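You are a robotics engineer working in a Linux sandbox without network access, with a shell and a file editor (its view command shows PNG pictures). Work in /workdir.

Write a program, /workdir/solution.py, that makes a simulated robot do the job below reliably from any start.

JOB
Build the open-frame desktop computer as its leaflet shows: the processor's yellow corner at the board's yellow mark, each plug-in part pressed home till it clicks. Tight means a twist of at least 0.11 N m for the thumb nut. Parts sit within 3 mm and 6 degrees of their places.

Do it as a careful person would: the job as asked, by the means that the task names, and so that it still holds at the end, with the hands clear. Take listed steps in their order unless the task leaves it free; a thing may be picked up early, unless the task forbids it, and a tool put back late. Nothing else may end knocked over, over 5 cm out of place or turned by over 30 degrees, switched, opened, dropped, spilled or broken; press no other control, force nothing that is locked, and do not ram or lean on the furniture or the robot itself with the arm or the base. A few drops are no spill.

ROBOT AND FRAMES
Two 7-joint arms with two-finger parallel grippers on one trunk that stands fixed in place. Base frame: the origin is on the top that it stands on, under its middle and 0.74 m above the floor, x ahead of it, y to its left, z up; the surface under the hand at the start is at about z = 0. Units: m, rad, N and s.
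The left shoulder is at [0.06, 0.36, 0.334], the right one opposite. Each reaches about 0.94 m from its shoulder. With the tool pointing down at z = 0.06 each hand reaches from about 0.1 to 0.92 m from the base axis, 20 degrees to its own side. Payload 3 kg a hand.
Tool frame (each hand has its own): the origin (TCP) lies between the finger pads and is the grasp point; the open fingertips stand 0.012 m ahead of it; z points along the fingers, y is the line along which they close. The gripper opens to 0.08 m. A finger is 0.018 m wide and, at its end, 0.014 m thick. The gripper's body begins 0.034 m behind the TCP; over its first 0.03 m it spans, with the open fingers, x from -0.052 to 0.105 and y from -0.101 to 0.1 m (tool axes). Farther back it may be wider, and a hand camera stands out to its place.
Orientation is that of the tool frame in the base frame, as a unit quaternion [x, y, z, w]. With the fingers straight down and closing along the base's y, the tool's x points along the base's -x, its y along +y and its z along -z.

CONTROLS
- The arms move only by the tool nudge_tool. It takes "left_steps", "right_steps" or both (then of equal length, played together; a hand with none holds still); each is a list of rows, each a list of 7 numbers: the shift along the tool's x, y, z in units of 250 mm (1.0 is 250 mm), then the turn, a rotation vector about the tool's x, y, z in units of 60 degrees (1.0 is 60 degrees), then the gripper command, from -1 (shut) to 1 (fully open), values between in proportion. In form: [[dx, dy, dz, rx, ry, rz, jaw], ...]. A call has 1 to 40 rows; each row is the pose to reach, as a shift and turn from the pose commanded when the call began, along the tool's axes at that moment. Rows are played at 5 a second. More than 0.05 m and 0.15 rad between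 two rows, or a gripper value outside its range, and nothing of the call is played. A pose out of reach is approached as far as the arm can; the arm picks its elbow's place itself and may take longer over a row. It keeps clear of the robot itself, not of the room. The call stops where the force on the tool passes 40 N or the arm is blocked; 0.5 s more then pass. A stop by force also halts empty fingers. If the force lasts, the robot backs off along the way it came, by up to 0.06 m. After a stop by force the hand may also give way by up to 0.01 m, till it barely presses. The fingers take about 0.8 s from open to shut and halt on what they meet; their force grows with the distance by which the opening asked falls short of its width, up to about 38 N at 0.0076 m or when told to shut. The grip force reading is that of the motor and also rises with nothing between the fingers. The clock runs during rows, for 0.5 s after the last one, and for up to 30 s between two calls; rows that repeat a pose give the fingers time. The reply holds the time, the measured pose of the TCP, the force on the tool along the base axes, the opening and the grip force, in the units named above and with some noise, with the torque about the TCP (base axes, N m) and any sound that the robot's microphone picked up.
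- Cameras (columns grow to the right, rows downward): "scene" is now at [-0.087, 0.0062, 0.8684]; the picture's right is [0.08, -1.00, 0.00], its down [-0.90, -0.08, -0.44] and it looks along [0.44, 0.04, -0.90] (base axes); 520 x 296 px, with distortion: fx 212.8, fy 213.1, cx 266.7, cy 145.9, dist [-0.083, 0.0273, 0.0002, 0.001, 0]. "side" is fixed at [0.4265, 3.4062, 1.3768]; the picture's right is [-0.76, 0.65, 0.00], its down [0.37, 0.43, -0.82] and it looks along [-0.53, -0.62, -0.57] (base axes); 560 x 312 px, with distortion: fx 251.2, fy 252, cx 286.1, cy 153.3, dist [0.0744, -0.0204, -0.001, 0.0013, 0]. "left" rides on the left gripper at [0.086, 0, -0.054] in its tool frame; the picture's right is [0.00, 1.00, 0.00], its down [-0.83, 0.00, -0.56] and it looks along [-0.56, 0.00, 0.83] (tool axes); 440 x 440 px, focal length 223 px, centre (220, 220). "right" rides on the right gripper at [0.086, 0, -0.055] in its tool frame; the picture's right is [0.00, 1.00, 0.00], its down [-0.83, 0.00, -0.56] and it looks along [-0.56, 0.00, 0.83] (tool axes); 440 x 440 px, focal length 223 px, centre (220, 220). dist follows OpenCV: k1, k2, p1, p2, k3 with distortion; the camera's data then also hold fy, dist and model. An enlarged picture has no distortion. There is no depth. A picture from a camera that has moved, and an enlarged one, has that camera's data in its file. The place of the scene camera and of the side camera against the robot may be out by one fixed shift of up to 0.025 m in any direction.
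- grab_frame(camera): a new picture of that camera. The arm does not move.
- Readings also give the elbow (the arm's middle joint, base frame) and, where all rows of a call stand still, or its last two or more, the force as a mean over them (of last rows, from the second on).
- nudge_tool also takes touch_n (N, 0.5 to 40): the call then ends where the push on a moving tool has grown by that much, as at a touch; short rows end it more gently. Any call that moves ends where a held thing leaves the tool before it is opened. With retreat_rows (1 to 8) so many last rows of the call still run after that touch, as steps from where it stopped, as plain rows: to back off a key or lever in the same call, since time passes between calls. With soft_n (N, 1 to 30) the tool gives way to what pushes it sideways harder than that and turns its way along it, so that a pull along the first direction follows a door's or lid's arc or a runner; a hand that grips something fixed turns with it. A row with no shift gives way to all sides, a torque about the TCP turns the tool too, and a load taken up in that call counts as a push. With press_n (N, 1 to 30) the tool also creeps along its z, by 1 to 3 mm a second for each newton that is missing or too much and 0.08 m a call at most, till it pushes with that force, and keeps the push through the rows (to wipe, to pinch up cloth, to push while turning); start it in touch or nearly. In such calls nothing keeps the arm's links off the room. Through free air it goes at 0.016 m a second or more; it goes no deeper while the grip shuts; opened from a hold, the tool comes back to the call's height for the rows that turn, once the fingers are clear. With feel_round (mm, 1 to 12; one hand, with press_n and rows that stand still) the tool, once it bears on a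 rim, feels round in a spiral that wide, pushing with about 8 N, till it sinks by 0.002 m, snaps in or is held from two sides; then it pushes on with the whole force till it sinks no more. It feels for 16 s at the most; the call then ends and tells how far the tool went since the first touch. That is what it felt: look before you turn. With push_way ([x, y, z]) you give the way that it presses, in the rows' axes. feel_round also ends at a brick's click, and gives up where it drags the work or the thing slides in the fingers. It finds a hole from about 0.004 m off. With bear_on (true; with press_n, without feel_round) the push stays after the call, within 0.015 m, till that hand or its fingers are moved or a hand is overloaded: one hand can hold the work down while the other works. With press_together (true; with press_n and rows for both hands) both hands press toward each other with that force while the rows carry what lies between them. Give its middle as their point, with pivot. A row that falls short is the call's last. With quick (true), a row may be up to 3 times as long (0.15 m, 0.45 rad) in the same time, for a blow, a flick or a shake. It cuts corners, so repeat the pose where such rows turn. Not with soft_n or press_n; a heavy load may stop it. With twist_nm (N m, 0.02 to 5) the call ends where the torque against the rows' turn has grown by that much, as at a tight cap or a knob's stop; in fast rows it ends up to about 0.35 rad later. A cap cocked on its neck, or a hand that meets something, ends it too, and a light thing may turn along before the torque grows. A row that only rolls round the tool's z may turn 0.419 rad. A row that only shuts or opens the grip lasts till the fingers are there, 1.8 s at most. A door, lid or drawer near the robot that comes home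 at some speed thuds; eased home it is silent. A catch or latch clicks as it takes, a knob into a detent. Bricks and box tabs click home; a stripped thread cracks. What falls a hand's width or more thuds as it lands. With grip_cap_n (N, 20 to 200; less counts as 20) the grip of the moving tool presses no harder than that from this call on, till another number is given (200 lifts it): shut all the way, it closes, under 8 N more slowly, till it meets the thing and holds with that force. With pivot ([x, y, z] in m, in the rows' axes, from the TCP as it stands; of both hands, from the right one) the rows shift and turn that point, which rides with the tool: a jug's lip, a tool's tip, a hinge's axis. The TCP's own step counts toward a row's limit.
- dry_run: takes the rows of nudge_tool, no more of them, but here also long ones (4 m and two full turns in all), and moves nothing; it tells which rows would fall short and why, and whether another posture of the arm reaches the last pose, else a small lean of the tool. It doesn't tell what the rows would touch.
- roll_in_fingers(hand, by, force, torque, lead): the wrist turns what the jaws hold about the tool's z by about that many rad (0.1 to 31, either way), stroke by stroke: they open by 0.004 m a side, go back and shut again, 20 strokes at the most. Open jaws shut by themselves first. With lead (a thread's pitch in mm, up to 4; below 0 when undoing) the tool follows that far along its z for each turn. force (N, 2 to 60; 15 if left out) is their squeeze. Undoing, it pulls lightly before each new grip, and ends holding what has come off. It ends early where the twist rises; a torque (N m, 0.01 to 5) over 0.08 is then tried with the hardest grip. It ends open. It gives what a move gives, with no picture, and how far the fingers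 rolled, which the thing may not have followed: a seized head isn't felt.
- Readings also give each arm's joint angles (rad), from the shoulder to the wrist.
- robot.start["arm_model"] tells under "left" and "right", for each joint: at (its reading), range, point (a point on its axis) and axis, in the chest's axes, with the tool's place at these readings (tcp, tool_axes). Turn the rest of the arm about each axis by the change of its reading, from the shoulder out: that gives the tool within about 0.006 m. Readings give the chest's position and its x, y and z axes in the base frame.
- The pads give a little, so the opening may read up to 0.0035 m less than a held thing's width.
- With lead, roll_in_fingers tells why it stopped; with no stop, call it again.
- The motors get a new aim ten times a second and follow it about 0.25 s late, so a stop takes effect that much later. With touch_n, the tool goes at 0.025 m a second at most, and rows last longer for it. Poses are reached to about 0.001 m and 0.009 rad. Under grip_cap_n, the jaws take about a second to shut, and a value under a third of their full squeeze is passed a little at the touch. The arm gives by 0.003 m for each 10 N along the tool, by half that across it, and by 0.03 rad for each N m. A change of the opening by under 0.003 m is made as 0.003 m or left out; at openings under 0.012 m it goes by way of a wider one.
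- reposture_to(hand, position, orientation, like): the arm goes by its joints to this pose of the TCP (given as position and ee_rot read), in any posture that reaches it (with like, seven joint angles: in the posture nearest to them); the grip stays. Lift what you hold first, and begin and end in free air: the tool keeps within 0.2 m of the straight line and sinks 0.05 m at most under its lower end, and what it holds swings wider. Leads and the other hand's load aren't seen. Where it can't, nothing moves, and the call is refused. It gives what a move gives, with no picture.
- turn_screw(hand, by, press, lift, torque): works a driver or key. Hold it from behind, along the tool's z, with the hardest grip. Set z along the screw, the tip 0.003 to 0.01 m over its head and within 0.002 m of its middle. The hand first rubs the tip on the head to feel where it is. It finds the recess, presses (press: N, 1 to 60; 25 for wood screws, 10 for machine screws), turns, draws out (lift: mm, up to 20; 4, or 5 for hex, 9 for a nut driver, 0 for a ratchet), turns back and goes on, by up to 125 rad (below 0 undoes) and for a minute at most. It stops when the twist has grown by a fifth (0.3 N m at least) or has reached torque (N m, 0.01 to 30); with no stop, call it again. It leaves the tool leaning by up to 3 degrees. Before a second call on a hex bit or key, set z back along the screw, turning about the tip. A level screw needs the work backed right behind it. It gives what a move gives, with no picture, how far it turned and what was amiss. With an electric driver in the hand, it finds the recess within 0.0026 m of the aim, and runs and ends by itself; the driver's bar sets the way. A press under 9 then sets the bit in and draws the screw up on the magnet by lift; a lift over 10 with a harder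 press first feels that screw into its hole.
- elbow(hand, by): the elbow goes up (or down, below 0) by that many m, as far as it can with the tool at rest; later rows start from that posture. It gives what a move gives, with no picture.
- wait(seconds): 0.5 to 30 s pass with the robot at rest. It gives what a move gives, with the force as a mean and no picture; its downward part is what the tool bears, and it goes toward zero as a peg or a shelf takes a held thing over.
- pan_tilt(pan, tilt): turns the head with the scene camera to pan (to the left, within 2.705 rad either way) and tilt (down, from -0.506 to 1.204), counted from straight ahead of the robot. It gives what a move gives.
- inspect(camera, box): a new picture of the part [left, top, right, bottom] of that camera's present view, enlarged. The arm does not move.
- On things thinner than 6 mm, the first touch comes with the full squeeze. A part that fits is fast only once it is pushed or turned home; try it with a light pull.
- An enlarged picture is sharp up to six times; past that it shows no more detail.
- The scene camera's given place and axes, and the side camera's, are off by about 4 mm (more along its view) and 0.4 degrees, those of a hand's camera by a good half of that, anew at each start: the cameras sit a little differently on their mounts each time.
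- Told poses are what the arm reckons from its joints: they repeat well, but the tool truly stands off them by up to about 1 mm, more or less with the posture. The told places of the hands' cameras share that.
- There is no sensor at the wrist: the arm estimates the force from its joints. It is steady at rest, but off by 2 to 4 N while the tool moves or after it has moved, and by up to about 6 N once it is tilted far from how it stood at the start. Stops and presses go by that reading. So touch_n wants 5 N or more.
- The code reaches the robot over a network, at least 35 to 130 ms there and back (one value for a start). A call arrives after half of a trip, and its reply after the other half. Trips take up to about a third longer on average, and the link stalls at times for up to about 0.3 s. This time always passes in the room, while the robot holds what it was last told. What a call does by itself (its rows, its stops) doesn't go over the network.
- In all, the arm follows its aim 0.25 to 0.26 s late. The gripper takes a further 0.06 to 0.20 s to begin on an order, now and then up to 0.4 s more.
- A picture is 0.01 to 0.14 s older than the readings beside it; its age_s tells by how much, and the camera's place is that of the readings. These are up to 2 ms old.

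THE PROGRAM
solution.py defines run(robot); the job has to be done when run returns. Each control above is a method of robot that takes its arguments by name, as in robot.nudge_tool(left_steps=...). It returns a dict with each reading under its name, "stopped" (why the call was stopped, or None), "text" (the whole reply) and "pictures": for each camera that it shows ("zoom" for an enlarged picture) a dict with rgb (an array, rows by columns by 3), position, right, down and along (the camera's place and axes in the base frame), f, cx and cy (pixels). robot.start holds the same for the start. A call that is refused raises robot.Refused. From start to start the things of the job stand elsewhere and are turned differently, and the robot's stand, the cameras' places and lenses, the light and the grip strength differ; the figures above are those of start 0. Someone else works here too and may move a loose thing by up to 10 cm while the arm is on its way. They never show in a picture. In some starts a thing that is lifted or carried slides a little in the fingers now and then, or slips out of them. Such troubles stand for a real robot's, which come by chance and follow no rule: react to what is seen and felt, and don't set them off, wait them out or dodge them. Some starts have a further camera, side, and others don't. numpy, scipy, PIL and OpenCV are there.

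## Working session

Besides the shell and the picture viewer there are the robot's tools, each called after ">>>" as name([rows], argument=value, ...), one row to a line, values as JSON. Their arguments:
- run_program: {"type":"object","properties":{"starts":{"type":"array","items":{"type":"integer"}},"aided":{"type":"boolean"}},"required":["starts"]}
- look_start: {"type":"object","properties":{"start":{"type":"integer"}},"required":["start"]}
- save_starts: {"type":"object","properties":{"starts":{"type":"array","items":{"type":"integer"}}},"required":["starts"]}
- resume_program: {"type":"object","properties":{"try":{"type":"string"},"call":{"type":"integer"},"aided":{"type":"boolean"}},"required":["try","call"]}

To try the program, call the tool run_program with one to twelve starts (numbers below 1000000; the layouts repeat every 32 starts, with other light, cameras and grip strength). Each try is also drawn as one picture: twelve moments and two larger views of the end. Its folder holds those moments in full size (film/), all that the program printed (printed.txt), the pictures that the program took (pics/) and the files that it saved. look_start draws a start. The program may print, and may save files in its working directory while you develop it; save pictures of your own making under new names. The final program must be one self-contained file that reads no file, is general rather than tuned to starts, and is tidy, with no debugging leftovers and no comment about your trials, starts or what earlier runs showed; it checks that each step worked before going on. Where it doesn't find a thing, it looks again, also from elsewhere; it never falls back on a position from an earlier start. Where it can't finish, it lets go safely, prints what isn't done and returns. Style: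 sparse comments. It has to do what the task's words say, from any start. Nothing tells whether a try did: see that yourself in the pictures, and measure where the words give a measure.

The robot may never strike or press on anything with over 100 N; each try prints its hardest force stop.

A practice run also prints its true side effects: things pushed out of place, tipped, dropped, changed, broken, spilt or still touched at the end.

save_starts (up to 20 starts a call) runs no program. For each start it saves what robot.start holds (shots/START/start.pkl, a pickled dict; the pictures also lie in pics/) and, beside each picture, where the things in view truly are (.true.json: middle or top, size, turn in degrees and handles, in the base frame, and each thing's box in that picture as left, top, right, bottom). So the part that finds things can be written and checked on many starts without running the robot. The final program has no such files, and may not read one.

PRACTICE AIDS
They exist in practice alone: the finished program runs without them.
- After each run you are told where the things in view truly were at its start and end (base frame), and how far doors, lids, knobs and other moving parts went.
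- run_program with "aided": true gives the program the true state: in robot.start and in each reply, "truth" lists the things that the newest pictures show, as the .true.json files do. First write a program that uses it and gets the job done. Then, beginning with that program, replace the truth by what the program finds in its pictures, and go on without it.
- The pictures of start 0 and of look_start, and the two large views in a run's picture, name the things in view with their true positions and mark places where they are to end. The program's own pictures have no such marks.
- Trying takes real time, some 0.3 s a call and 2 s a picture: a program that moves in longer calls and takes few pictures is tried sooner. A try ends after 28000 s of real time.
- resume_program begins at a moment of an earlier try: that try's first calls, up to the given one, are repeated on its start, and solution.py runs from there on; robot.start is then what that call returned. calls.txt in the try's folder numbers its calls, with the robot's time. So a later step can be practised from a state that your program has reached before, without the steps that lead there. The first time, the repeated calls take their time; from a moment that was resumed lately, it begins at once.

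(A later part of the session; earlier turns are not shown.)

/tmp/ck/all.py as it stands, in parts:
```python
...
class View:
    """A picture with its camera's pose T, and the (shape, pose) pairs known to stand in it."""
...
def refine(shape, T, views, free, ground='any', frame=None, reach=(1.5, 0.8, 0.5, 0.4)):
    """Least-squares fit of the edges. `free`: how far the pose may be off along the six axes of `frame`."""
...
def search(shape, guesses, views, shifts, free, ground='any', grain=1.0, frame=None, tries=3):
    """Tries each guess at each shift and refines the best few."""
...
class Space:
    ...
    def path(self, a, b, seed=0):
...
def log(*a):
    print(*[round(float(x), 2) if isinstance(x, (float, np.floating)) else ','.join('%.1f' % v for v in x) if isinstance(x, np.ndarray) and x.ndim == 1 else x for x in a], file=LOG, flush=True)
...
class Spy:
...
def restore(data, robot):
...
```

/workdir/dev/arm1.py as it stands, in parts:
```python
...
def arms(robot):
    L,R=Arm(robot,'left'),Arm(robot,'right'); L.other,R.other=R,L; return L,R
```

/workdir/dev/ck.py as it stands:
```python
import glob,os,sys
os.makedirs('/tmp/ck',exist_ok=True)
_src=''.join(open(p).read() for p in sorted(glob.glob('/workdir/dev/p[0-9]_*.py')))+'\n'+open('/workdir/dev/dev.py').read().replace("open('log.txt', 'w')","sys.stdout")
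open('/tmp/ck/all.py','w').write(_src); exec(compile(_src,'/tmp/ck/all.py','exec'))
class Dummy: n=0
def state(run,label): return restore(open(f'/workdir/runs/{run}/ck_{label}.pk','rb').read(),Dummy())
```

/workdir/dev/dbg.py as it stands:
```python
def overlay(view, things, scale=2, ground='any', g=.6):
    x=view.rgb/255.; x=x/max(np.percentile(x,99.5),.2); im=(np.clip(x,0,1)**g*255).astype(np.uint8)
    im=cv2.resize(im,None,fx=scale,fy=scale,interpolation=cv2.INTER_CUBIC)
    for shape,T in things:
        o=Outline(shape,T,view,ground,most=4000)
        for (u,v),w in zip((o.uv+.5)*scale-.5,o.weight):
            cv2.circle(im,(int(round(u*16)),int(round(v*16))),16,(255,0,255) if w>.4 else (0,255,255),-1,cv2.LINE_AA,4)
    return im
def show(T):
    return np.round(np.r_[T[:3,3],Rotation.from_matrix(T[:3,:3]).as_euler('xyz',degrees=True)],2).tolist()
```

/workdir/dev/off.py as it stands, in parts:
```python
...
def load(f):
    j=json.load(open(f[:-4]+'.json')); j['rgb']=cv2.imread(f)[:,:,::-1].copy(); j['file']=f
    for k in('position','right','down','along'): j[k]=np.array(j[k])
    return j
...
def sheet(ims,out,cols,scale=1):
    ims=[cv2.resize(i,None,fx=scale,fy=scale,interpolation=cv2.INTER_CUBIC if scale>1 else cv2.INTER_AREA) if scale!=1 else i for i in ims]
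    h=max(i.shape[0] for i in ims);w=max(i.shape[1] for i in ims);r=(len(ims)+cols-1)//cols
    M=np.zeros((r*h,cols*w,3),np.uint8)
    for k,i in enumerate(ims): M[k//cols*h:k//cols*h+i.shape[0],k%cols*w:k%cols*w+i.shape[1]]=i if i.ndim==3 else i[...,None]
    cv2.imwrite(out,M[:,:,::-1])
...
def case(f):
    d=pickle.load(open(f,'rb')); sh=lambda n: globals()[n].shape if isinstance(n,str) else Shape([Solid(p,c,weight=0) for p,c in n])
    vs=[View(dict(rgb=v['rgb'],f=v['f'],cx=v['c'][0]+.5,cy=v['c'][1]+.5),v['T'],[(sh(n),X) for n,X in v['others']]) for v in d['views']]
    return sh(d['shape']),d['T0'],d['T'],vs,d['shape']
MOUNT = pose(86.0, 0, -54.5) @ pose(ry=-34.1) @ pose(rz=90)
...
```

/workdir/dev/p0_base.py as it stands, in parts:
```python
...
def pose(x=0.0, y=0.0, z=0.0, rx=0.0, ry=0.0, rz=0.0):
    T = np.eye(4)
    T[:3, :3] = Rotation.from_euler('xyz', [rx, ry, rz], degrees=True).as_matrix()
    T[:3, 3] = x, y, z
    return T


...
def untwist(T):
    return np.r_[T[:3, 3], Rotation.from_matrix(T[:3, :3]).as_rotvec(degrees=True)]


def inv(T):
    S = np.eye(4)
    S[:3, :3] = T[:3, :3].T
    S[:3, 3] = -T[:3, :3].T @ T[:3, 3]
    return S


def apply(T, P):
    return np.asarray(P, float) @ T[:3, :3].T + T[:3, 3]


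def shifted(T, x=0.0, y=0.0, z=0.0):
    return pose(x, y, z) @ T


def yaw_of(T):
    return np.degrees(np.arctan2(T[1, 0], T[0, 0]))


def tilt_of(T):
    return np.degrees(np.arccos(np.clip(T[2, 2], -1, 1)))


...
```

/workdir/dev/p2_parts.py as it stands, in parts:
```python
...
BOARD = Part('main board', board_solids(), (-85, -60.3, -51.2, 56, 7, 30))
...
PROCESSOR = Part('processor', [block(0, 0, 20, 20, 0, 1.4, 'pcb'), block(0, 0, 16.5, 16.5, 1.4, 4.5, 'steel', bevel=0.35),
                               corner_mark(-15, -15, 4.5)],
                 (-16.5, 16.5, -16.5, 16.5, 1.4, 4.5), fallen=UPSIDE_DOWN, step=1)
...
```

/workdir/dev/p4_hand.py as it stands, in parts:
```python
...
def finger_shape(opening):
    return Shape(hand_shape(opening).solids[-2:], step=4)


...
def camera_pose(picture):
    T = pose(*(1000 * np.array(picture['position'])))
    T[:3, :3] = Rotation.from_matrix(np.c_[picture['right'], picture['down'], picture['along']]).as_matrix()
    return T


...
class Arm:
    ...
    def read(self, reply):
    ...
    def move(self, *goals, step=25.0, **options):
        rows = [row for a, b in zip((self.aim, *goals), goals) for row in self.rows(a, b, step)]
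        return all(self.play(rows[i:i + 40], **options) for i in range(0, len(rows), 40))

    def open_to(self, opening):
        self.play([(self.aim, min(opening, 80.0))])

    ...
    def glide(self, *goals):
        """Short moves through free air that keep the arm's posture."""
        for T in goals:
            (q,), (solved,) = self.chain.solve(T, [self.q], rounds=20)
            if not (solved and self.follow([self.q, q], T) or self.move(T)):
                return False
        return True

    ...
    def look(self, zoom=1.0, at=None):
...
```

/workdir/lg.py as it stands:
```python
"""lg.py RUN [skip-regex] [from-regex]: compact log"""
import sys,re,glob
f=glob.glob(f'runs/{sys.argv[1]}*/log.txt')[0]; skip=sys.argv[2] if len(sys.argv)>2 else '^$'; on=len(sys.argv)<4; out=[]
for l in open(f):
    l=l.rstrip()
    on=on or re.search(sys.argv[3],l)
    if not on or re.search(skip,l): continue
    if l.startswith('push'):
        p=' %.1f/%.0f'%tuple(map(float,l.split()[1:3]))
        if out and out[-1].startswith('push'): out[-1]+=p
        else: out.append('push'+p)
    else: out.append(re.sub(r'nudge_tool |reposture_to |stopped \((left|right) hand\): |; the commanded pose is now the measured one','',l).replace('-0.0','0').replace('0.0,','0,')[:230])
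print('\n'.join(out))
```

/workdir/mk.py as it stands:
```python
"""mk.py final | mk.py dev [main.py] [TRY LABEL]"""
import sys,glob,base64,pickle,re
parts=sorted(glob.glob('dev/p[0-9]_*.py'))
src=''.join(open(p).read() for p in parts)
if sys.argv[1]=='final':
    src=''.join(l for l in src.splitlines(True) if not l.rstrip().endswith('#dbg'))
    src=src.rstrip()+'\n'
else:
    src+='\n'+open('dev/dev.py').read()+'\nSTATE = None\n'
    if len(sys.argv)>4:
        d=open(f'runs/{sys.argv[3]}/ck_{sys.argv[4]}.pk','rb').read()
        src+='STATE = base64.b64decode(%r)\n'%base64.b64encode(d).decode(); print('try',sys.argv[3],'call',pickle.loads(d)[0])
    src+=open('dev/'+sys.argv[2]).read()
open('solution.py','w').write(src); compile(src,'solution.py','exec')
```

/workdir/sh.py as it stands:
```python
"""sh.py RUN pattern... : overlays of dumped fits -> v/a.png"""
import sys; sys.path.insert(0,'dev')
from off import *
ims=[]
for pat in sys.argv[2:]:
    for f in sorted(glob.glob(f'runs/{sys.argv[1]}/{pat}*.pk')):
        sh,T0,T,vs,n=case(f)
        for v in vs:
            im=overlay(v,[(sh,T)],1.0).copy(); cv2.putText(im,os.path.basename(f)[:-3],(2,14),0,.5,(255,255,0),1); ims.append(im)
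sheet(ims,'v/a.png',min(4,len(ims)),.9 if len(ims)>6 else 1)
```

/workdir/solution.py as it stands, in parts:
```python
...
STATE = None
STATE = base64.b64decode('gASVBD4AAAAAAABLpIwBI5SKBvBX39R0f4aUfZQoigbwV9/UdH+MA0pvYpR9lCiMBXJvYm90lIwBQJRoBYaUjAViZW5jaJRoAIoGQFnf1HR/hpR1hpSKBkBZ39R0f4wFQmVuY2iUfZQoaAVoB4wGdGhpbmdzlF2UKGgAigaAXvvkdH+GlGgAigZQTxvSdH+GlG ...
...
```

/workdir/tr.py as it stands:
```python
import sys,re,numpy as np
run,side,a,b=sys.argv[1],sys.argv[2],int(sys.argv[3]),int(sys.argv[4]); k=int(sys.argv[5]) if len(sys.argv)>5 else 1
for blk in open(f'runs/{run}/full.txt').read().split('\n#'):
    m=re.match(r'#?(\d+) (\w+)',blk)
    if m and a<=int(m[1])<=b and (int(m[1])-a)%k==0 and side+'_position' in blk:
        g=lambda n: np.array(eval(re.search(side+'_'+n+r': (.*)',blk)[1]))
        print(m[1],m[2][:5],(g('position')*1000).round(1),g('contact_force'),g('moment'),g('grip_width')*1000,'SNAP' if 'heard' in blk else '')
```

```bash
cd /workdir && python3 lg.py 026 '^(push|#|offset|width|==|press)' 'plan processor' | grep -A6 -E '^plan (processor|memory)' | cut -c1-150; ls runs/026_start0/*.pk | sed 's/.*\///' | tr '\n' ' '; python3 sh.py 026_start0 "22*_base" "38*_held" "39*_held" "38*_base" "39*_base"
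```

```text
plan processor 10.27 left grip 0,0,13.7,180,0,90.0 depth 2.8 open 49.0 531.0,296.2,13.7,-180,0,-178.2 None
locate processor 0.82 530.4,297.9,0.7,0,0,91.8 moved -0.6,1.7,0.7,0,0,0.0
locate processor 0.61 530.4,297.9,1.0,0.2,0,91.8 moved 0,0,0.3,0,0.2,0.0
at grip -0.1,0.3,-0.3,0.2,0,0.2
regard processor 0.76 0.4,0,-0.1,0.1,-0.2,-0.1 0.77 0.4,0,-0.1,0.2,-0.3,-0.2
base 0.44 -1.3,-2.1,-0.4,0,0,0.3 rise 1.5
regard processor 0.71 0,0.1,-0.1,0,0.1,0 0.74 -0.3,0,0.2,0,0,-0.1
--
plan memory module 3.84 left grip 0,-34.2,31.7,180,0,-90.0 depth 14 open 22.0 363.4,-91.9,40.8,180,0,179.1 None
locate memory module 0.7 395.9,-92.9,9.7,0,0,-89.9 moved -1.7,-0.4,0.7,0,-0.1,1.0
locate memory module 0.65 395.9,-92.6,9.9,0.2,0.2,-89.9 moved -0.1,0.2,0.1,0.2,-0.2,0
at grip 0.1,0.2,0,0.4,0.1,-0.3
regard memory module 0.35 0.9,-0.1,0.3,0.1,0.1,0.1 0.59 1.9,-0.1,6.0,-0.2,-3.9,0.0
base 0.48 1.1,-0.4,0.8,0,0,0.1 rise 0.0
regard memory module 0.39 0.4,0.4,0.3,0.1,0.4,-0.2 0.49 0.1,0.3,5.8,-0.2,-3.9,-0.3
plan memory module 8.52 left grip 0,0,42.4,180,0,-90.0 depth 3.3 open 22.0 397.0,-130.4,51.4,180,0,179.1 None
locate memory module 0.72 396.1,-130.9,8.6,0.3,0,-90.1 moved -0.9,-0.4,-0.4,0,-0.3,0.8
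locate memory module 0.67 395.5,-130.9,9.6,0.3,0,-90.1 moved -0.6,0,0.9,0,0,0.1
at grip 0.1,-0.2,0.2,0.1,-0.1,0.3
regard memory module 0.69 0.5,0,-0.3,0,-0.2,-0.2 0.73 0.6,0,2.3,-0.1,-2.4,-0.2
base 0.53 -0.6,0.4,-0.1,0,0,0.0 rise 5.0
regard memory module 0.74 -0.3,0.3,-0.1,0,0.4,-0.1 0.76 -0.2,0.3,-0.8,0.4,1.0,0
170_loc.pk 173_loc.pk 179_held.pk 185_base.pk 186_held.pk 212_loc.pk 215_loc.pk 221_held.pk 227_base.pk 228_held.pk 256_loc.pk 259_loc.pk 265_held.pk 271_base.pk 272_held.pk 288_loc.pk 291_loc.pk 297_held.pk 303_base.pk 304_held.pk 316_loc.pk 319_loc.pk 325_held.pk 331_base.pk 332_held.pk 347_loc.pk 350_loc.pk 356_held.pk 361_base.pk 362_held.pk 377_loc.pk 380_loc.pk 386_held.pk 391_base.pk 392_held.pk 406_loc.pk 409_loc.pk 415_held.pk 420_base.pk 421_held.pk ck_cpu.pk ck_drive.pk ck_fan.pk ck_m1.pk ck_m2.pk ck_sink.pk ck_stick.pk ck_wl.pk 
```

View /workdir/v/a.png

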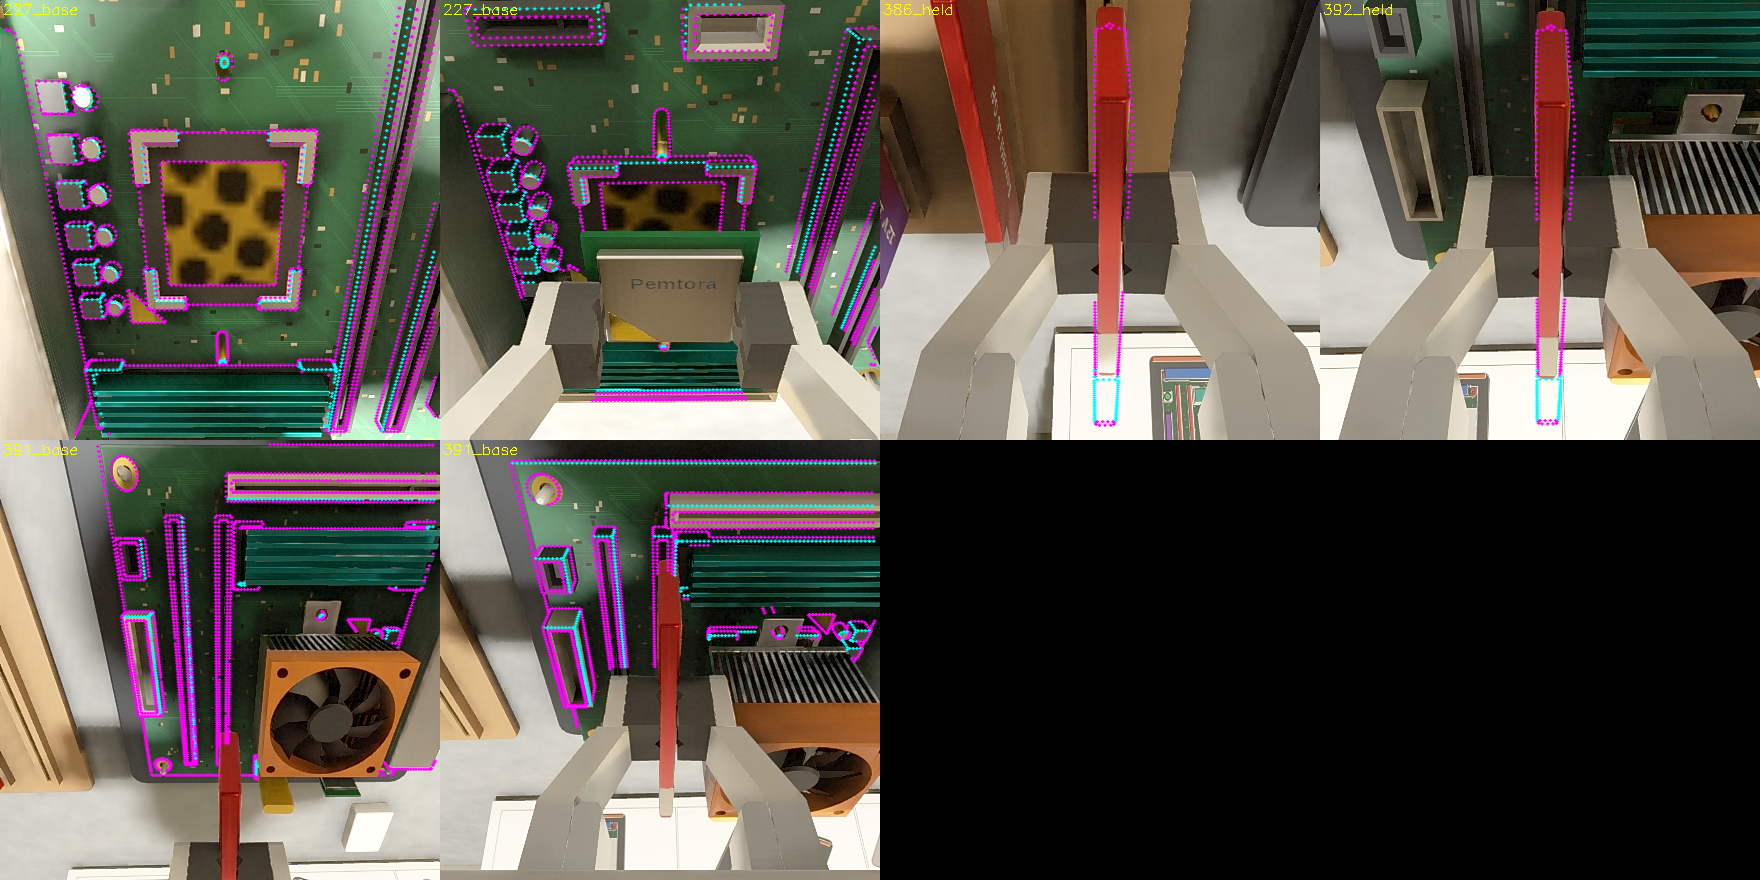

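```bash
cd /workdir && python3 - <<'E'
import sys; sys.path.insert(0,'dev')
from off import *
np.set_printoptions(suppress=True,precision=1,linewidth=160)
for run in '025','026':
    for f in sorted(glob.glob(f'runs/{run}_start0/*_base.pk')):
        sh,T0,T,vs,n=case(f)
        row=[apply(T,(-10,12,3)),round(yaw_of(T),1)]
        for v in vs:
            fit=refine(sh,T,[v],(3,3,0.01,0,0,1),'table'); row.append((apply(fit.T,(-10,12,3))-apply(T,(-10,12,3)))[:2])
        print(f[5:8],f[-11:-8],*row,'eye',vs[0].T[:3,3],vs[1].T[:3,3])
E
python3 tr.py 025_start0 left 236 242 2;  python3 tr.py 026_start0 left 228 231;  python3 tr.py 026_start0 left 240 249 2
```

```text
025 186 [374.9  87.5  32.5] -91.6 [-0.2  0.1] [ 0.1 -0.4] eye [314.5  79.5 174.1] [313.6  19.1 135.6]
025 234 [373.9  87.5  33.5] -91.3 [-0.3  0.3] [0.1 0. ] eye [399.4  89.1 159.7] [460.1  87.2 119.7]
025 267 [374.3  87.7  32.9] -91.6 [0.  0.3] [-0.4 -0. ] eye [407.8  74.2 169.3] [347.1  75.6 149.5]
025 322 [375.2  87.9  32. ] -91.7 [-0.2  0.2] [ 0.1 -0. ] eye [433.   85.1 167.9] [431.8  25.1 137.8]
026 185 [374.9  88.   32.4] -91.8 [-0.1 -0. ] [ 0.1 -0.9] eye [314.   79.5 171.4] [313.1  18.5 132.2]
026 227 [372.9  89.4  32. ] -91.5 [0. 0.] [-0.1 -0.2] eye [398.8  90.1 159.4] [459.   87.1 119.9]
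026 271 [373.8  87.8  32.2] -91.8 [ 0.  -0.1] [-0.  -0.2] eye [406.3  74.8 167.4] [345.9  77.5 147.7]
026 303 [375.4  88.4  31.8] -91.6 [-0.2  0. ] [0.1 0.1] eye [432.1  84.2 165.8] [430.7  25.4 135.2]
026 331 [375.9  88.6  31.7] -91.4 [-0.1 -0.2] [0.1 0.1] eye [356.5  88.1 177.2] [297.3  89.6 136.4]
026 361 [375.2  88.4  31.8] -91.5 [-0.1 -0.2] [0.3 0.3] eye [350.3  87.3 180.4] [290.3  88.6 160.8]
026 391 [374.7  87.4  32.5] -91.4 [-0.  -0.2] [-0.1  0.9] eye [306.4  43.1 198.1] [246.8  44.6 138. ]
026 420 [375.   88.   32.5] -91.4 [-0.  -0.2] [0.  0.2] eye [340.4  20.6 188.6] [279.5  22.  148.6]
236 nudge [374.7  87.6  53.1] [ 0.9 -0.4  0.7] [-0.09  0.07  0.22] 31.8 
238 nudge [374.5  87.7  50.7] [ 0.4 -0.7 -0.1] [-0.05  0.01  0.16] 31.8 
240 nudge [374.5  87.7  49.6] [ 0.7 -0.7  0.5] [-0.14 -0.05  0.14] 31.8 
229 nudge [372.3  89.3  50.7] [ 1.4 -1.4  0.2] [ 0.11 -0.03  0.08] 31.8 
230 nudge [372.3  89.7  49. ] [ 1.2 -1.6  1.1] [0.12 0.08 0.06] 31.8 
231 nudge [372.3  89.7  49. ] [ 1.3 -1.6  1.2] [0.12 0.07 0.07] 31.8 
240 nudge [373.6  88.6  51. ] [ 1.3 -1.7  1.8] [0.07 0.03 0.09] 0.0 
242 nudge [372.9  89.3  50.5] [-0.3 -0.5  9. ] [0.12 0.14 0.11] 0.0 
244 nudge [373.3  89.1  50.3] [-2.2  1.5 17.4] [0.15 0.23 0.11] 0.0 
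246 nudge [373.6  88.8  50.3] [-1.1 -0.1 21.7] [0.17 0.26 0.11] 0.0 
248 nudge [375.2  88.6  48.8] [ 2.4 -1.5  1. ] [0.01 0.03 0.02] 4.8 
```

```bash
cd /workdir && cat > dev/m5.py <<'E'
def run(robot):
    robot=Spy(robot)
    try:
        job=restore(STATE,robot); b=job.bench
        for a in b.arms: a.read(robot.start); a.aim=a.T
        a=b.arms[0]; a.jaw=0
        ims=[a.look(3,(374,88,33)).rgb]
        r=robot.grab_frame(camera='left'); log([(t['name'],t['middle'],t.get('turn')) for t in r['truth'] if t['name'] in('processor','main board','open computer frame')])
        a.open_to(36.8); ims.append(a.look(3,(374,88,33)).rgb)
        a.move(shifted(a.aim,z=30),step=8); a.open_to(80); a.glide(a.aim@pose(-70,0,0)); ims.append(a.look(4,(374,88,33)).rgb)
        cv2.imwrite('cpu.png',np.hstack(ims)[...,::-1])
    except Exception: log(traceback.format_exc()); print('EXC')
E
python3 mk.py dev m5.py 026_start0 drive
```

```text
try 026_start0 call 206
```

>>> resume_program(try="026_start0", call=230, aided=true)

```text
start 0: the program ran to its end; ended at 292 s after 2 calls; force stops 0; side effects: none; picture: runs/027_start0/film.png
truly, at the start (base frame, m): open computer frame middle [0.363, 0.08, 0.019], turned -91.0 degrees; main board middle [0.346, 0.33, 0.036], turned -92.0 degrees; brass spacer middle [0.515, 0.217, 0.007], turned 65.0 degrees; brass spacer middle [0.544, 0.466, 0.007], turned 140.0 degrees; processor middle [0.53, 0.299, 0.002], turned 92.0 degrees; thumb nut middle [0.395, 0.43, 0.005], turned 117.0 degrees; thumb nut middle [0.587, 0.47, 0.005], turned 130.0 degrees; memory module middle [0.396, -0.092, 0.026], turned -90.0 degrees; memory module middle [0.396, -0.13, 0.026], turned -90.0 degrees; graphics card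 middle [0.158, -0.147, 0.01], turned 89.0 degrees; power module middle [0.421, -0.175, 0.029], turned -90.0 degrees; power button module middle [0.282, -0.291, 0.016], turned -79.0 degrees; drive module middle [0.516, -0.189, 0.007], turned -74.0 degrees; heat sink middle [0.541, 0.085, 0.02], turned -90.0 degrees; cooling fan middle [0.534, -0.063, 0.007], turned -91.0 degrees; computer leaflet middle [0.683, 0.09, 0.133], turned -90.0 degrees
truly, at the end (base frame, m): open computer frame middle [0.363, 0.08, 0.019], turned -92.0 degrees; main board middle [0.362, 0.08, 0.042], turned -92.0 degrees; processor middle [0.413, 0.102, 0.042], turned 145.0 degrees; memory module middle [0.396, -0.092, 0.026], turned -90.0 degrees; memory module middle [0.396, -0.13, 0.026], turned -90.0 degrees; graphics card middle [0.158, -0.147, 0.01], turned 89.0 degrees; wireless card middle [0.434, -0.265, 0.025], turned -90.0 degrees; boot stick middle [0.386, -0.265, 0.03], turned -90.0 degrees; power module middle [0.421, -0.175, 0.029], turned -90.0 degrees; power button module middle [0.282, -0.291, 0.016], turned -79.0 degrees; drive module middle [0.316, 0.095, 0.038], turned 88.0 degrees; heat sink middle [0.541, 0.085, 0.02], turned -90.0 degrees; cooling fan middle [0.534, -0.063, 0.007], turned -91.0 degrees; processor block middle [0.531, 0.17, 0.007], turned -90.0 degrees; board rest middle [0.346, 0.33, 0.01], turned -94.0 degrees; card holder middle [0.361, -0.18, 0.01], turned -90.0 degrees
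EXC
```

```bash
cd /workdir && cat runs/027_start0/log.txt | cut -c1-400
```

```text
Traceback (most recent call last):
  File "solution.py", line 1798, in run
    r=robot.grab_frame(camera='left'); log([(t['name'],t['middle'],t.get('turn')) for t in r['truth'] if t['name'] in('processor','main board','open computer frame')])
                                                       ~^^^^^^^^^^
KeyError: 'middle'
```

View /workdir/runs/027_start0/cpu.png

```text
The path /workdir/runs/027_start0/cpu.png does not exist. Please provide a valid path.
```

```bash
cd /workdir && ls runs/027_start0/ runs/027_start0/pics runs/027_start0/film | head -40; python3 - <<'E'
import cv2,glob,numpy as np
im=cv2.imread('runs/027_start0/film.png'); h=im.shape[0]
a=im[h-400:,760:1160]
fs=sorted(glob.glob('runs/027_start0/pics/*.png'))[-2:]
cv2.imwrite('v/a.png',np.hstack([cv2.resize(cv2.imread(f),(400,400)) for f in fs]+[a]))
E
```

```text
runs/027_start0/:
calls.txt
film
film.png
full.txt
log.txt
pics
printed.txt
solution.py

runs/027_start0/film:
00_205s.png
01_217s.png
02_217s.png
03_230s.png
04_243s.png
05_243s.png
06_257s.png
07_257s.png
08_271s.png
09_286s.png
10_286s.png
11_292s.png

runs/027_start0/pics:
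267_zoom.json
267_zoom.png
268_left.json
268_left.png
```

View /workdir/v/a.png

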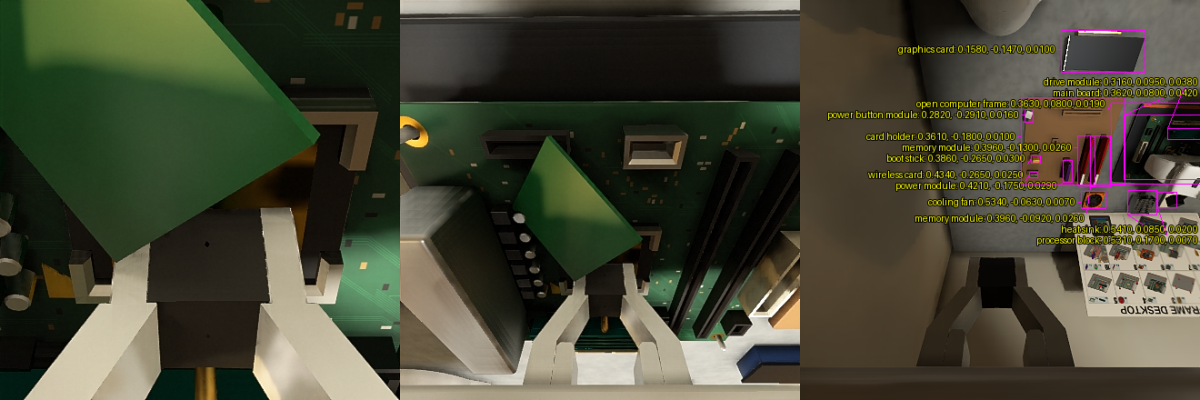

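```bash
cd /workdir && cat > dev/m5.py <<'E'
def run(robot):
    robot=Spy(robot)
    try:
        job=restore(STATE,robot); b=job.bench
        for a in b.arms: a.read(robot.start); a.aim=a.T; a.clicks=0
        a=b.arms[0]; a.jaw=0
        ims=[a.look(3,(374,88,33)).rgb, a.look(6,(395,108,33)).rgb]
        a.move(shifted(a.aim,z=-0.7)); a.open_to(36.8); ims.append(a.look(3,(374,88,33)).rgb)
        a.move(shifted(a.aim,z=30),step=8); a.open_to(80); a.glide(a.aim@pose(-70,0,0)); ims.append(a.look(4,(374,88,33)).rgb)
        cv2.imwrite('cpu.png',np.hstack(ims)[...,::-1])
    except Exception: log(traceback.format_exc()); print('EXC')
E
python3 mk.py dev m5.py 026_start0 drive
```

```text
try 026_start0 call 206
```

>>> resume_program(try="026_start0", call=229)

```text
start 0: the program ran to its end; ended at 297 s after 9 calls; force stops 0; side effects: none; picture: runs/028_start0/film.png
truly, at the start (base frame, m): open computer frame middle [0.363, 0.08, 0.019], turned -91.0 degrees; main board middle [0.346, 0.33, 0.036], turned -92.0 degrees; brass spacer middle [0.515, 0.217, 0.007], turned 65.0 degrees; brass spacer middle [0.544, 0.466, 0.007], turned 140.0 degrees; processor middle [0.53, 0.299, 0.002], turned 92.0 degrees; thumb nut middle [0.395, 0.43, 0.005], turned 117.0 degrees; thumb nut middle [0.587, 0.47, 0.005], turned 130.0 degrees; memory module middle [0.396, -0.092, 0.026], turned -90.0 degrees; memory module middle [0.396, -0.13, 0.026], turned -90.0 degrees; graphics card middle [0.158, -0.147, 0.01], turned 89.0 degrees; power module middle [0.421, -0.175, 0.029], turned -90.0 degrees; power button module middle [0.282, -0.291, 0.016], turned -79.0 degrees; drive module middle [0.516, -0.189, 0.007], turned -74.0 degrees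; heat sink middle [0.541, 0.085, 0.02], turned -90.0 degrees; cooling fan middle [0.534, -0.063, 0.007], turned -91.0 degrees; computer leaflet middle [0.683, 0.09, 0.133], turned -90.0 degrees
truly, at the end (base frame, m): open computer frame middle [0.363, 0.08, 0.019], turned -92.0 degrees; main board middle [0.362, 0.08, 0.042], turned -92.0 degrees; brass spacer middle [0.288, 0.159, 0.019], turned 142.0 degrees; processor middle [0.372, 0.09, 0.035], turned -92.0 degrees; thumb nut middle [0.331, 0.22, 0.005], turned -1.0 degrees; memory module middle [0.396, -0.092, 0.026], turned -90.0 degrees; memory module middle [0.396, -0.13, 0.026], turned -90.0 degrees; graphics card middle [0.158, -0.147, 0.01], turned 89.0 degrees; wireless card middle [0.434, -0.265, 0.025], turned -90.0 degrees; boot stick middle [0.386, -0.265, 0.03], turned -90.0 degrees; power module middle [0.421, -0.175, 0.029], turned -90.0 degrees; power button module middle [0.282, -0.291, 0.016], turned -79.0 degrees; drive module middle [0.316, 0.095, 0.038], turned 88.0 degrees; heat sink middle [0.541, 0.085, 0.02], turned -90.0 degrees; cooling fan middle [0.534, -0.063, 0.007], turned -91.0 degrees; board rest middle [0.346, 0.33, 0.01], turned -94.0 degrees
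```

View /workdir/runs/028_start0/cpu.png

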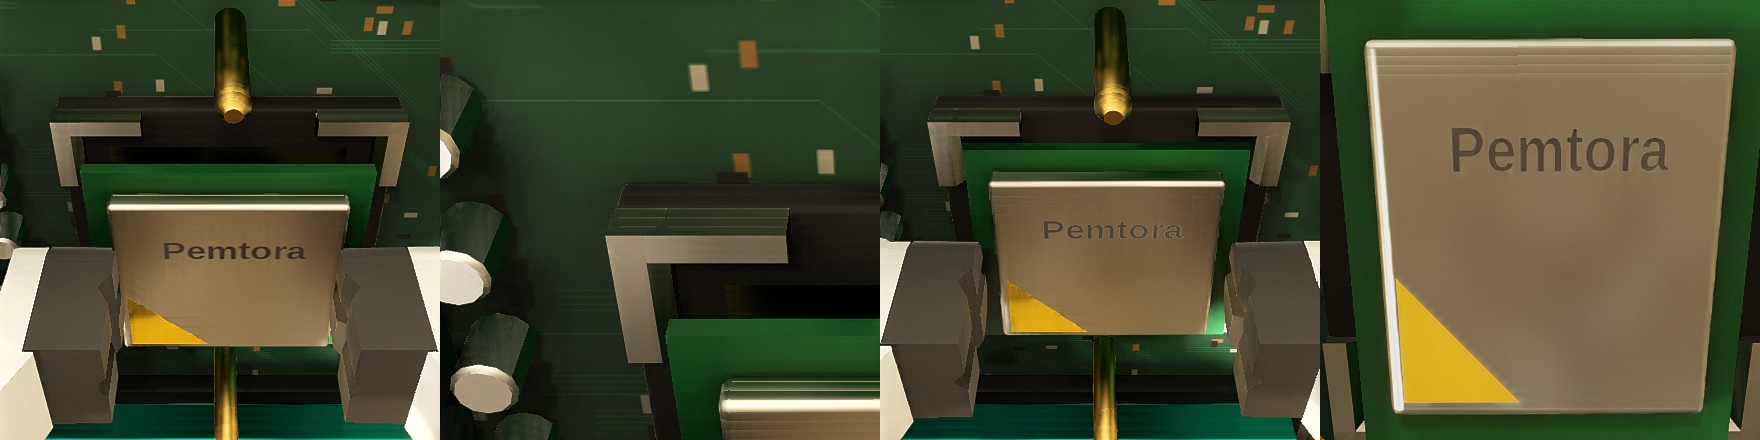

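```bash
cd /workdir && cat > t18.py <<'E'
import sys; sys.path.insert(0,'dev')
from off import *
np.set_printoptions(suppress=True,precision=2,linewidth=160)
_,_,Tb,vb,_=case('runs/026_start0/227_base.pk'); _,_,Tc,vc,_=case('runs/026_start0/228_held.pk')
import types
g={}; exec(open('dev/ck.py').read(),g); job=g['state']('026_start0','drive'); a=job.bench.arms[0]
print('cam',untwist(inv(MOUNT)@a.told),untwist(inv(a.told)@a.camera))
local=inv(vc[0].T@inv(a.camera))@Tc; print('local',untwist(local))
ims=[]
fs=sorted(glob.glob('runs/028_start0/pics/*_zoom.png'))
for f in fs[:1]+fs[2:3]:
    d=json.load(open(f[:-3]+'json')); d['rgb']=cv2.imread(f)[...,::-1]; tool=camera_pose(d)@inv(a.told); v=View(d,tool@a.camera)
    print('tool',tool[:3,3],'cpu',(tool@local)[:3,3],'seat',apply(Tb,(-10,12,3)))
    v.others=[(PROCESSOR.shape,tool@local),(finger_shape(32),tool)]
    for free in (3,3,0.01,0,0,1),(3,3,3,0,0,1):
        fit=refine(BOARD.shape,Tb,[v],free,'table'); print(' board',fit.score,apply(fit.T,(-10,12,3)))
    v.others=[(BOARD.shape,Tb),(finger_shape(32),tool)]
    for free in (3,3,0.01,0,0,1),(3,3,3,0,0,1),(3,3,3,3,3,1):
        fit=refine(PROCESSOR.shape,tool@local,[v],free,'any'); print(' cpu',fit.score,fit.T[:3,3],tilt_of(fit.T))
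    v.others=[]
    ims.append(overlay(v,[(BOARD.shape,Tb),(PROCESSOR.shape,tool@local)],1.6))
ims.append(overlay(vb[1],[(BOARD.shape,Tb)],1.6))
sheet(ims[::2],'v/a.png',2,1)
E
python3 t18.py
```

```text
cam [-0.01 -0.23 -0.36 -0.01 -0.04 -0.13] [-2.15 -1.23  2.45  0.    0.    0.  ]
local [   0.34    0.05   13.82 -127.45 -127.07   -0.16]Traceback (most recent call last):
  File "/workdir/t18.py", line 12, in <module>
    d=json.load(open(f[:-3]+'json')); d['rgb']=cv2.imread(f)[...,::-1]; tool=camera_pose(d)@inv(a.told); v=View(d,tool@a.camera)
                                                                             ^^^^^^^^^^^
NameError: name 'camera_pose' is not defined
```

View /workdir/v/a.png

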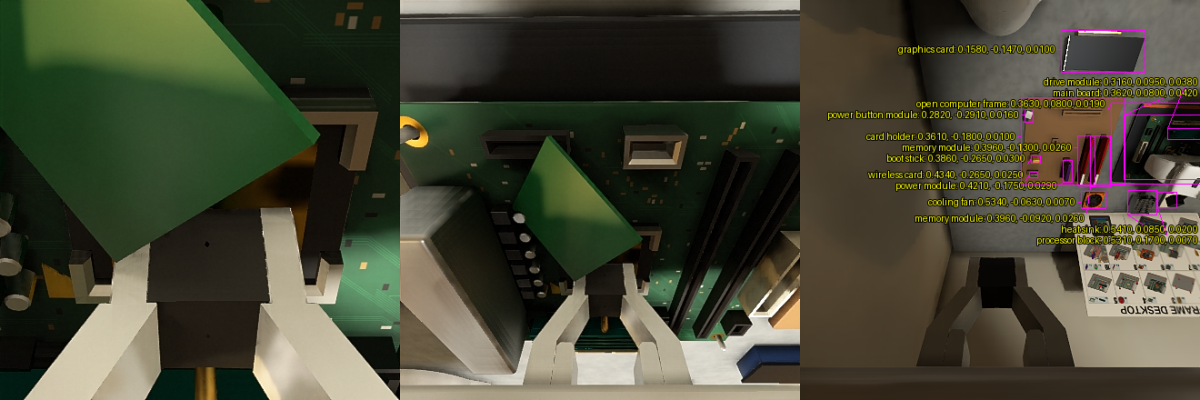

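```bash
cd /workdir && grep -n "exec\|^def \|^import\|^from" dev/off.py dev/dbg.py | cut -c1-170; sed -i 's/^import types/exec(open("dev\/p3_arm.py").read()); exec(open("dev\/p4_hand.py").read())/' t18.py; python3 t18.py
```

```text
dev/off.py:1:import json,glob,os,sys,numpy as np,cv2
dev/off.py:2:from scipy.spatial.transform import Rotation as Rot
dev/off.py:3:def load(f):
dev/off.py:7:def camRT(c):
dev/off.py:9:def session(d):
dev/off.py:15:def sheet(ims,out,cols,scale=1):
dev/off.py:21:def gam(im,g=.6):
dev/off.py:24:    if os.path.exists(f'/workdir/dev/{_f}.py'): exec(open(f'/workdir/dev/{_f}.py').read())
dev/off.py:26:def camT(c):
dev/off.py:28:def ortho(view,T,x0,x1,y0,y1,res=.15,gridmm=10,g=.6):
dev/off.py:40:def bind(shape):
dev/off.py:52:def bundle(build,par,pics,T,C=None,sigC=(1e-4,)*6,sigT=(3,3,3,1,1,2),sigD=(.4,.4,.4,.08,.08,.08),ground='table',reach=(1.5,1.5,1,1,.7,.7,.5,.5,.4,.4),sigP=2
dev/off.py:97:def slotp(name,x,y,a,b,h): return {name+'x':x,name+'y':y,name+'a':a,name+'b':b,name+'h':h}
dev/off.py:98:def slotb(p,n,paint,z0=0,**k): return box(p[n+'x']-p[n+'a'],p[n+'x']+p[n+'a'],p[n+'y']-p[n+'b'],p[n+'y']+p[n+'b'],z0,p[n+'h'],paint,**k)
dev/off.py:99:def survey(s):
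dev/off.py:105:def pics(run):
dev/off.py:107:import pickle
dev/off.py:108:def case(f):
dev/off.py:113:def replay(run,use_fix=False):
dev/dbg.py:1:def overlay(view, things, scale=2, ground='any', g=.6):
dev/dbg.py:9:def show(T):
cam [-0.01 -0.23 -0.36 -0.01 -0.04 -0.13] [-2.15 -1.23  2.45  0.    0.    0.  ]
local [   0.34    0.05   13.82 -127.45 -127.07   -0.16]
tool [370.91  89.49  51.23] cpu [371.22  89.38  37.41] seat [372.85  89.38  32.04]
 board 0.5115695208846885 [372.62  89.23  32.04]
 board 0.584535026801045 [373.25  89.33  32.77]
 cpu 0.660205101357523 [371.51  89.42  37.41] 0.22127140641423607
 cpu 0.6697648560811689 [371.28  89.41  37.29] 0.22127137810808356
 cpu 0.6857768018631084 [371.16  89.42  37.23] 0.33996980492580525
tool [370.99  89.56  49.95] cpu [371.29  89.44  36.13] seat [372.85  89.38  32.04]
 board 0.4750680514066759 [372.92  89.2   32.04]
 board 0.4873803068719793 [373.71  89.23  32.96]
 cpu 0.5122161095570978 [372.93  88.94  36.13] 0.24613927564041505
 cpu 0.5053843001002793 [368.16  89.54  33.13] 0.24613925675814377
 cpu 0.5485652824996058 [368.83  89.63  33.63] 0.4252505716935071
```

View /workdir/v/a.png

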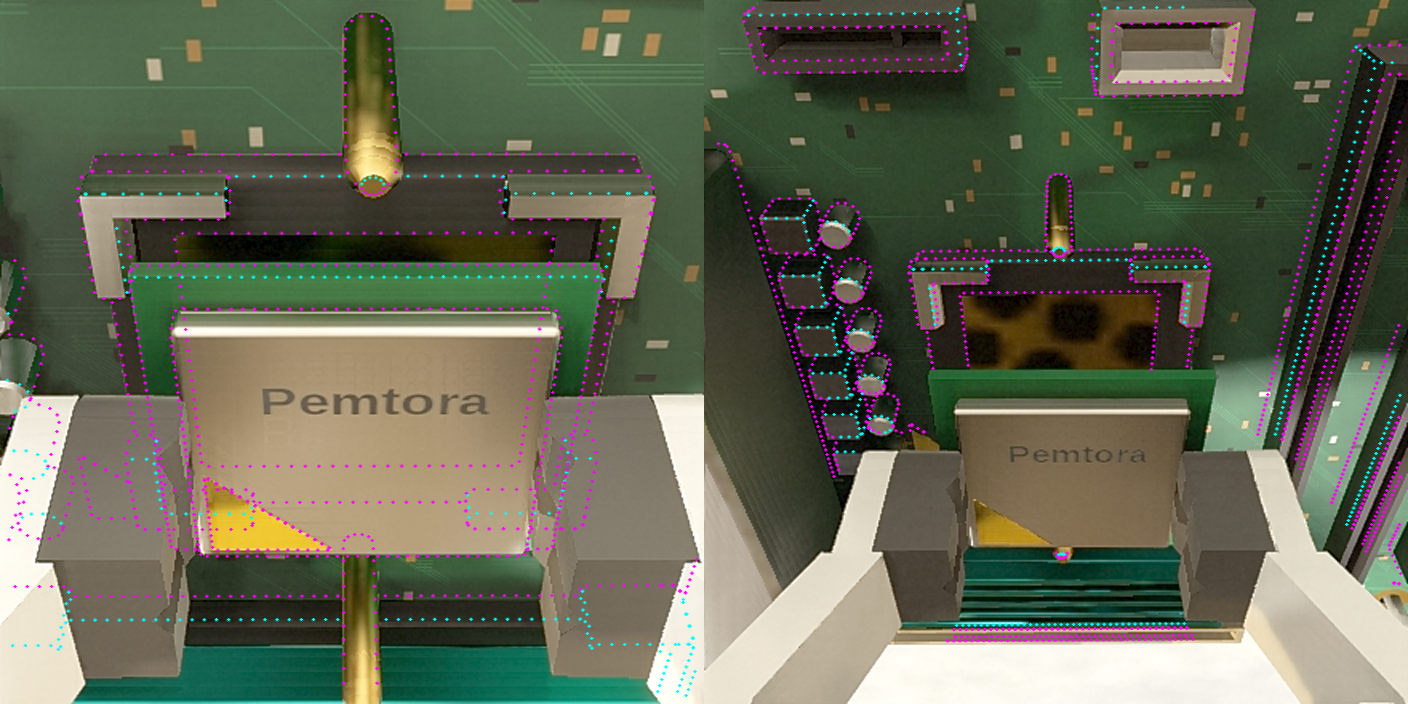

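```bash
cd /workdir && python3 tr.py 028_start0 left 200 220; grep -A3 -m2 inspect runs/028_start0/full.txt | cut -c1-200; cat > t19.py <<'E'
import sys,re; sys.path.insert(0,'dev')
from off import *
exec(open("dev/p3_arm.py").read()); exec(open("dev/p4_hand.py").read())
np.set_printoptions(suppress=True,precision=2,linewidth=160)
g={}; exec(open('dev/ck.py').read(),g); job=g['state']('026_start0','drive'); A={a.side:a for a in job.bench.arms}
run=sys.argv[1]; fs=sorted(glob.glob(f'runs/{run}/pics/*_zoom.json')); last=None; k=0
for blk in open(f'runs/{run}/full.txt').read().split('\n#'):
    m=re.match(r'#?(\d+) (\w+)',blk)
    if m[2]=='inspect':
        side=re.search(r"'camera': '(\w+)",blk)[1]; d=json.load(open(fs[k])); k+=1
        tool=camera_pose(d)@inv(A[side].told)
        if last:
            gg=lambda n: np.array(eval(re.search(side+'_'+n+r': (.*)',last)[1]))
            T=pose(*gg('position')*1000); T[:3,:3]=Rotation.from_quat(gg('ee_rot')).as_matrix()
            print(m[1],side,lastname[:5],untwist(inv(T)@tool),T[:3,3].round(0),round(yaw_of(T)),d.get('age_s'))
    elif 'left_position' in blk: last=blk; lastname=m[2]
E
python3 t19.py 026_start0 | head -24
```

```text
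209 nudge [372.3  89.4  49.7] [ 1.5 -1.6  0. ] [0.14 0.02 0.17] 31.8 
210 nudge [372.3  89.4  49.7] [ 1.5 -1.6  0.5] [0.14 0.03 0.19] 36.6 
212 nudge [372.3  89.6  79.8] [ 1.  -0.2 -0.5] [-0.1   0.07 -0.11] 36.6 
213 nudge [372.5  89.6  79.7] [ 1.1 -0.2 -0.5] [-0.11  0.1  -0.1 ] 79.9 
214 repos [302.   91.1  80.1] [ 0.5 -0.1 -0.3] [ 0.05  0.   -0.08] 79.9 
#207 inspect {'camera': 'left', 'box': [149.06087193451611, 207.45428929642065, 295.7275386011828, 354.1209559630873]} 
3.00 times; it has an f, cx and cy of its own
#208 inspect {'camera': 'left', 'box': [138.21537566695972, 209.03463222724633, 211.54870900029303, 282.36796556057965]} 
5.99 times; it has an f, cx and cy of its own
#209 nudge_tool {'left_steps': ([-0.0, 0.0, 0.003, 0.0, 0.0, 0.0, -1.0], 1)} 
t: 291.6
170 right repos [ 0.09  0.45 -0.22  0.1  -0.13  0.01] [ 535. -259.   63.] 107 0.027
173 right repos [ 0.23 -0.15 -0.16  0.14 -0.16  0.04] [ 519. -200.   45.] 106 0.045
179 right repos [ 0.25 -0.03 -0.2   0.1  -0.19  0.01] [ 519. -200.   62.] 106 0.045
182 right repos [-0.08  0.06 -0.13 -0.09 -0.07  0.05] [318. 166. 115.] -92 0.046
185 right repos [-0.04 -0.03 -0.03 -0.17 -0.04  0.03] [316. 105.  75.] -91 0.028
186 right repos [-0.04 -0.15 -0.22 -0.18 -0.03  0.05] [316. 105.  75.] -91 0.024
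212 left repos [-0.12  0.06 -0.38 -0.03 -0.08  0.08] [591. 298.  95.] -178 0.022
215 left repos [-0.41 -0.01  0.04  0.05 -0.07  0.07] [530. 298.  35.] -178 0.02
221 left repos [-0.35  0.14 -0.05 -0.02  0.    0.05] [530. 298.  54.] -178 0.044
224 left repos [-1.48 -0.1  -0.41 -0.15 -0.23 -0.02] [314.  90. 107.] -2 0.044
227 left repos [-1.44  0.04 -0.59 -0.25 -0.22  0.03] [374.  88.  68.] -2 0.039
228 left repos [-1.05  0.    0.09 -0.24 -0.23  0.04] [374.  88.  68.] -2 0.045
256 right repos [ 0.07  0.05 -0.24 -0.01  0.07  0.06] [ 445. -266.  101.] 179 0.037
259 right repos [-0.1   0.09 -0.09  0.03 -0.02  0.05] [ 385. -265.   82.] 180 0.022
265 right repos [-0.27 -0.1  -0.15  0.03  0.    0.06] [ 385. -265.   82.] 179 0.026
268 right repos [-0.19  0.1  -0.11  0.11  0.12  0.08] [493.  71. 111.] 179 0.039
271 right repos [ 0.2  -0.04 -0.07  0.08  0.09  0.07] [433.  74.  92.] 179 0.023
272 right repos [ 0.3  -0.04 -0.07  0.08  0.09  0.07] [433.  74.  92.] 179 0.046
288 right repos [-0.14 -0.12 -0.24 -0.16  0.04 -0.03] [ 432. -206.   91.] -91 0.032
291 right repos [-0.02 -0.3  -0.28 -0.22 -0.01  0.01] [ 433. -264.   69.] -90 0.044
297 right repos [ 0.02  0.07  0.15 -0.22  0.01 -0.03] [ 433. -266.   75.] -89 0.021
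300 right repos [-0.5  -0.12 -0.26 -0.19 -0.05  0.07] [436. 171. 110.] -92 0.038
303 right repos [-0.38 -0.13 -0.15 -0.17 -0.04 -0.04] [434. 112.  79.] -92 0.041
304 right repos [-0.39 -0.12 -0.25 -0.17 -0.04 -0.04] [434. 112.  79.] -92 0.037
```

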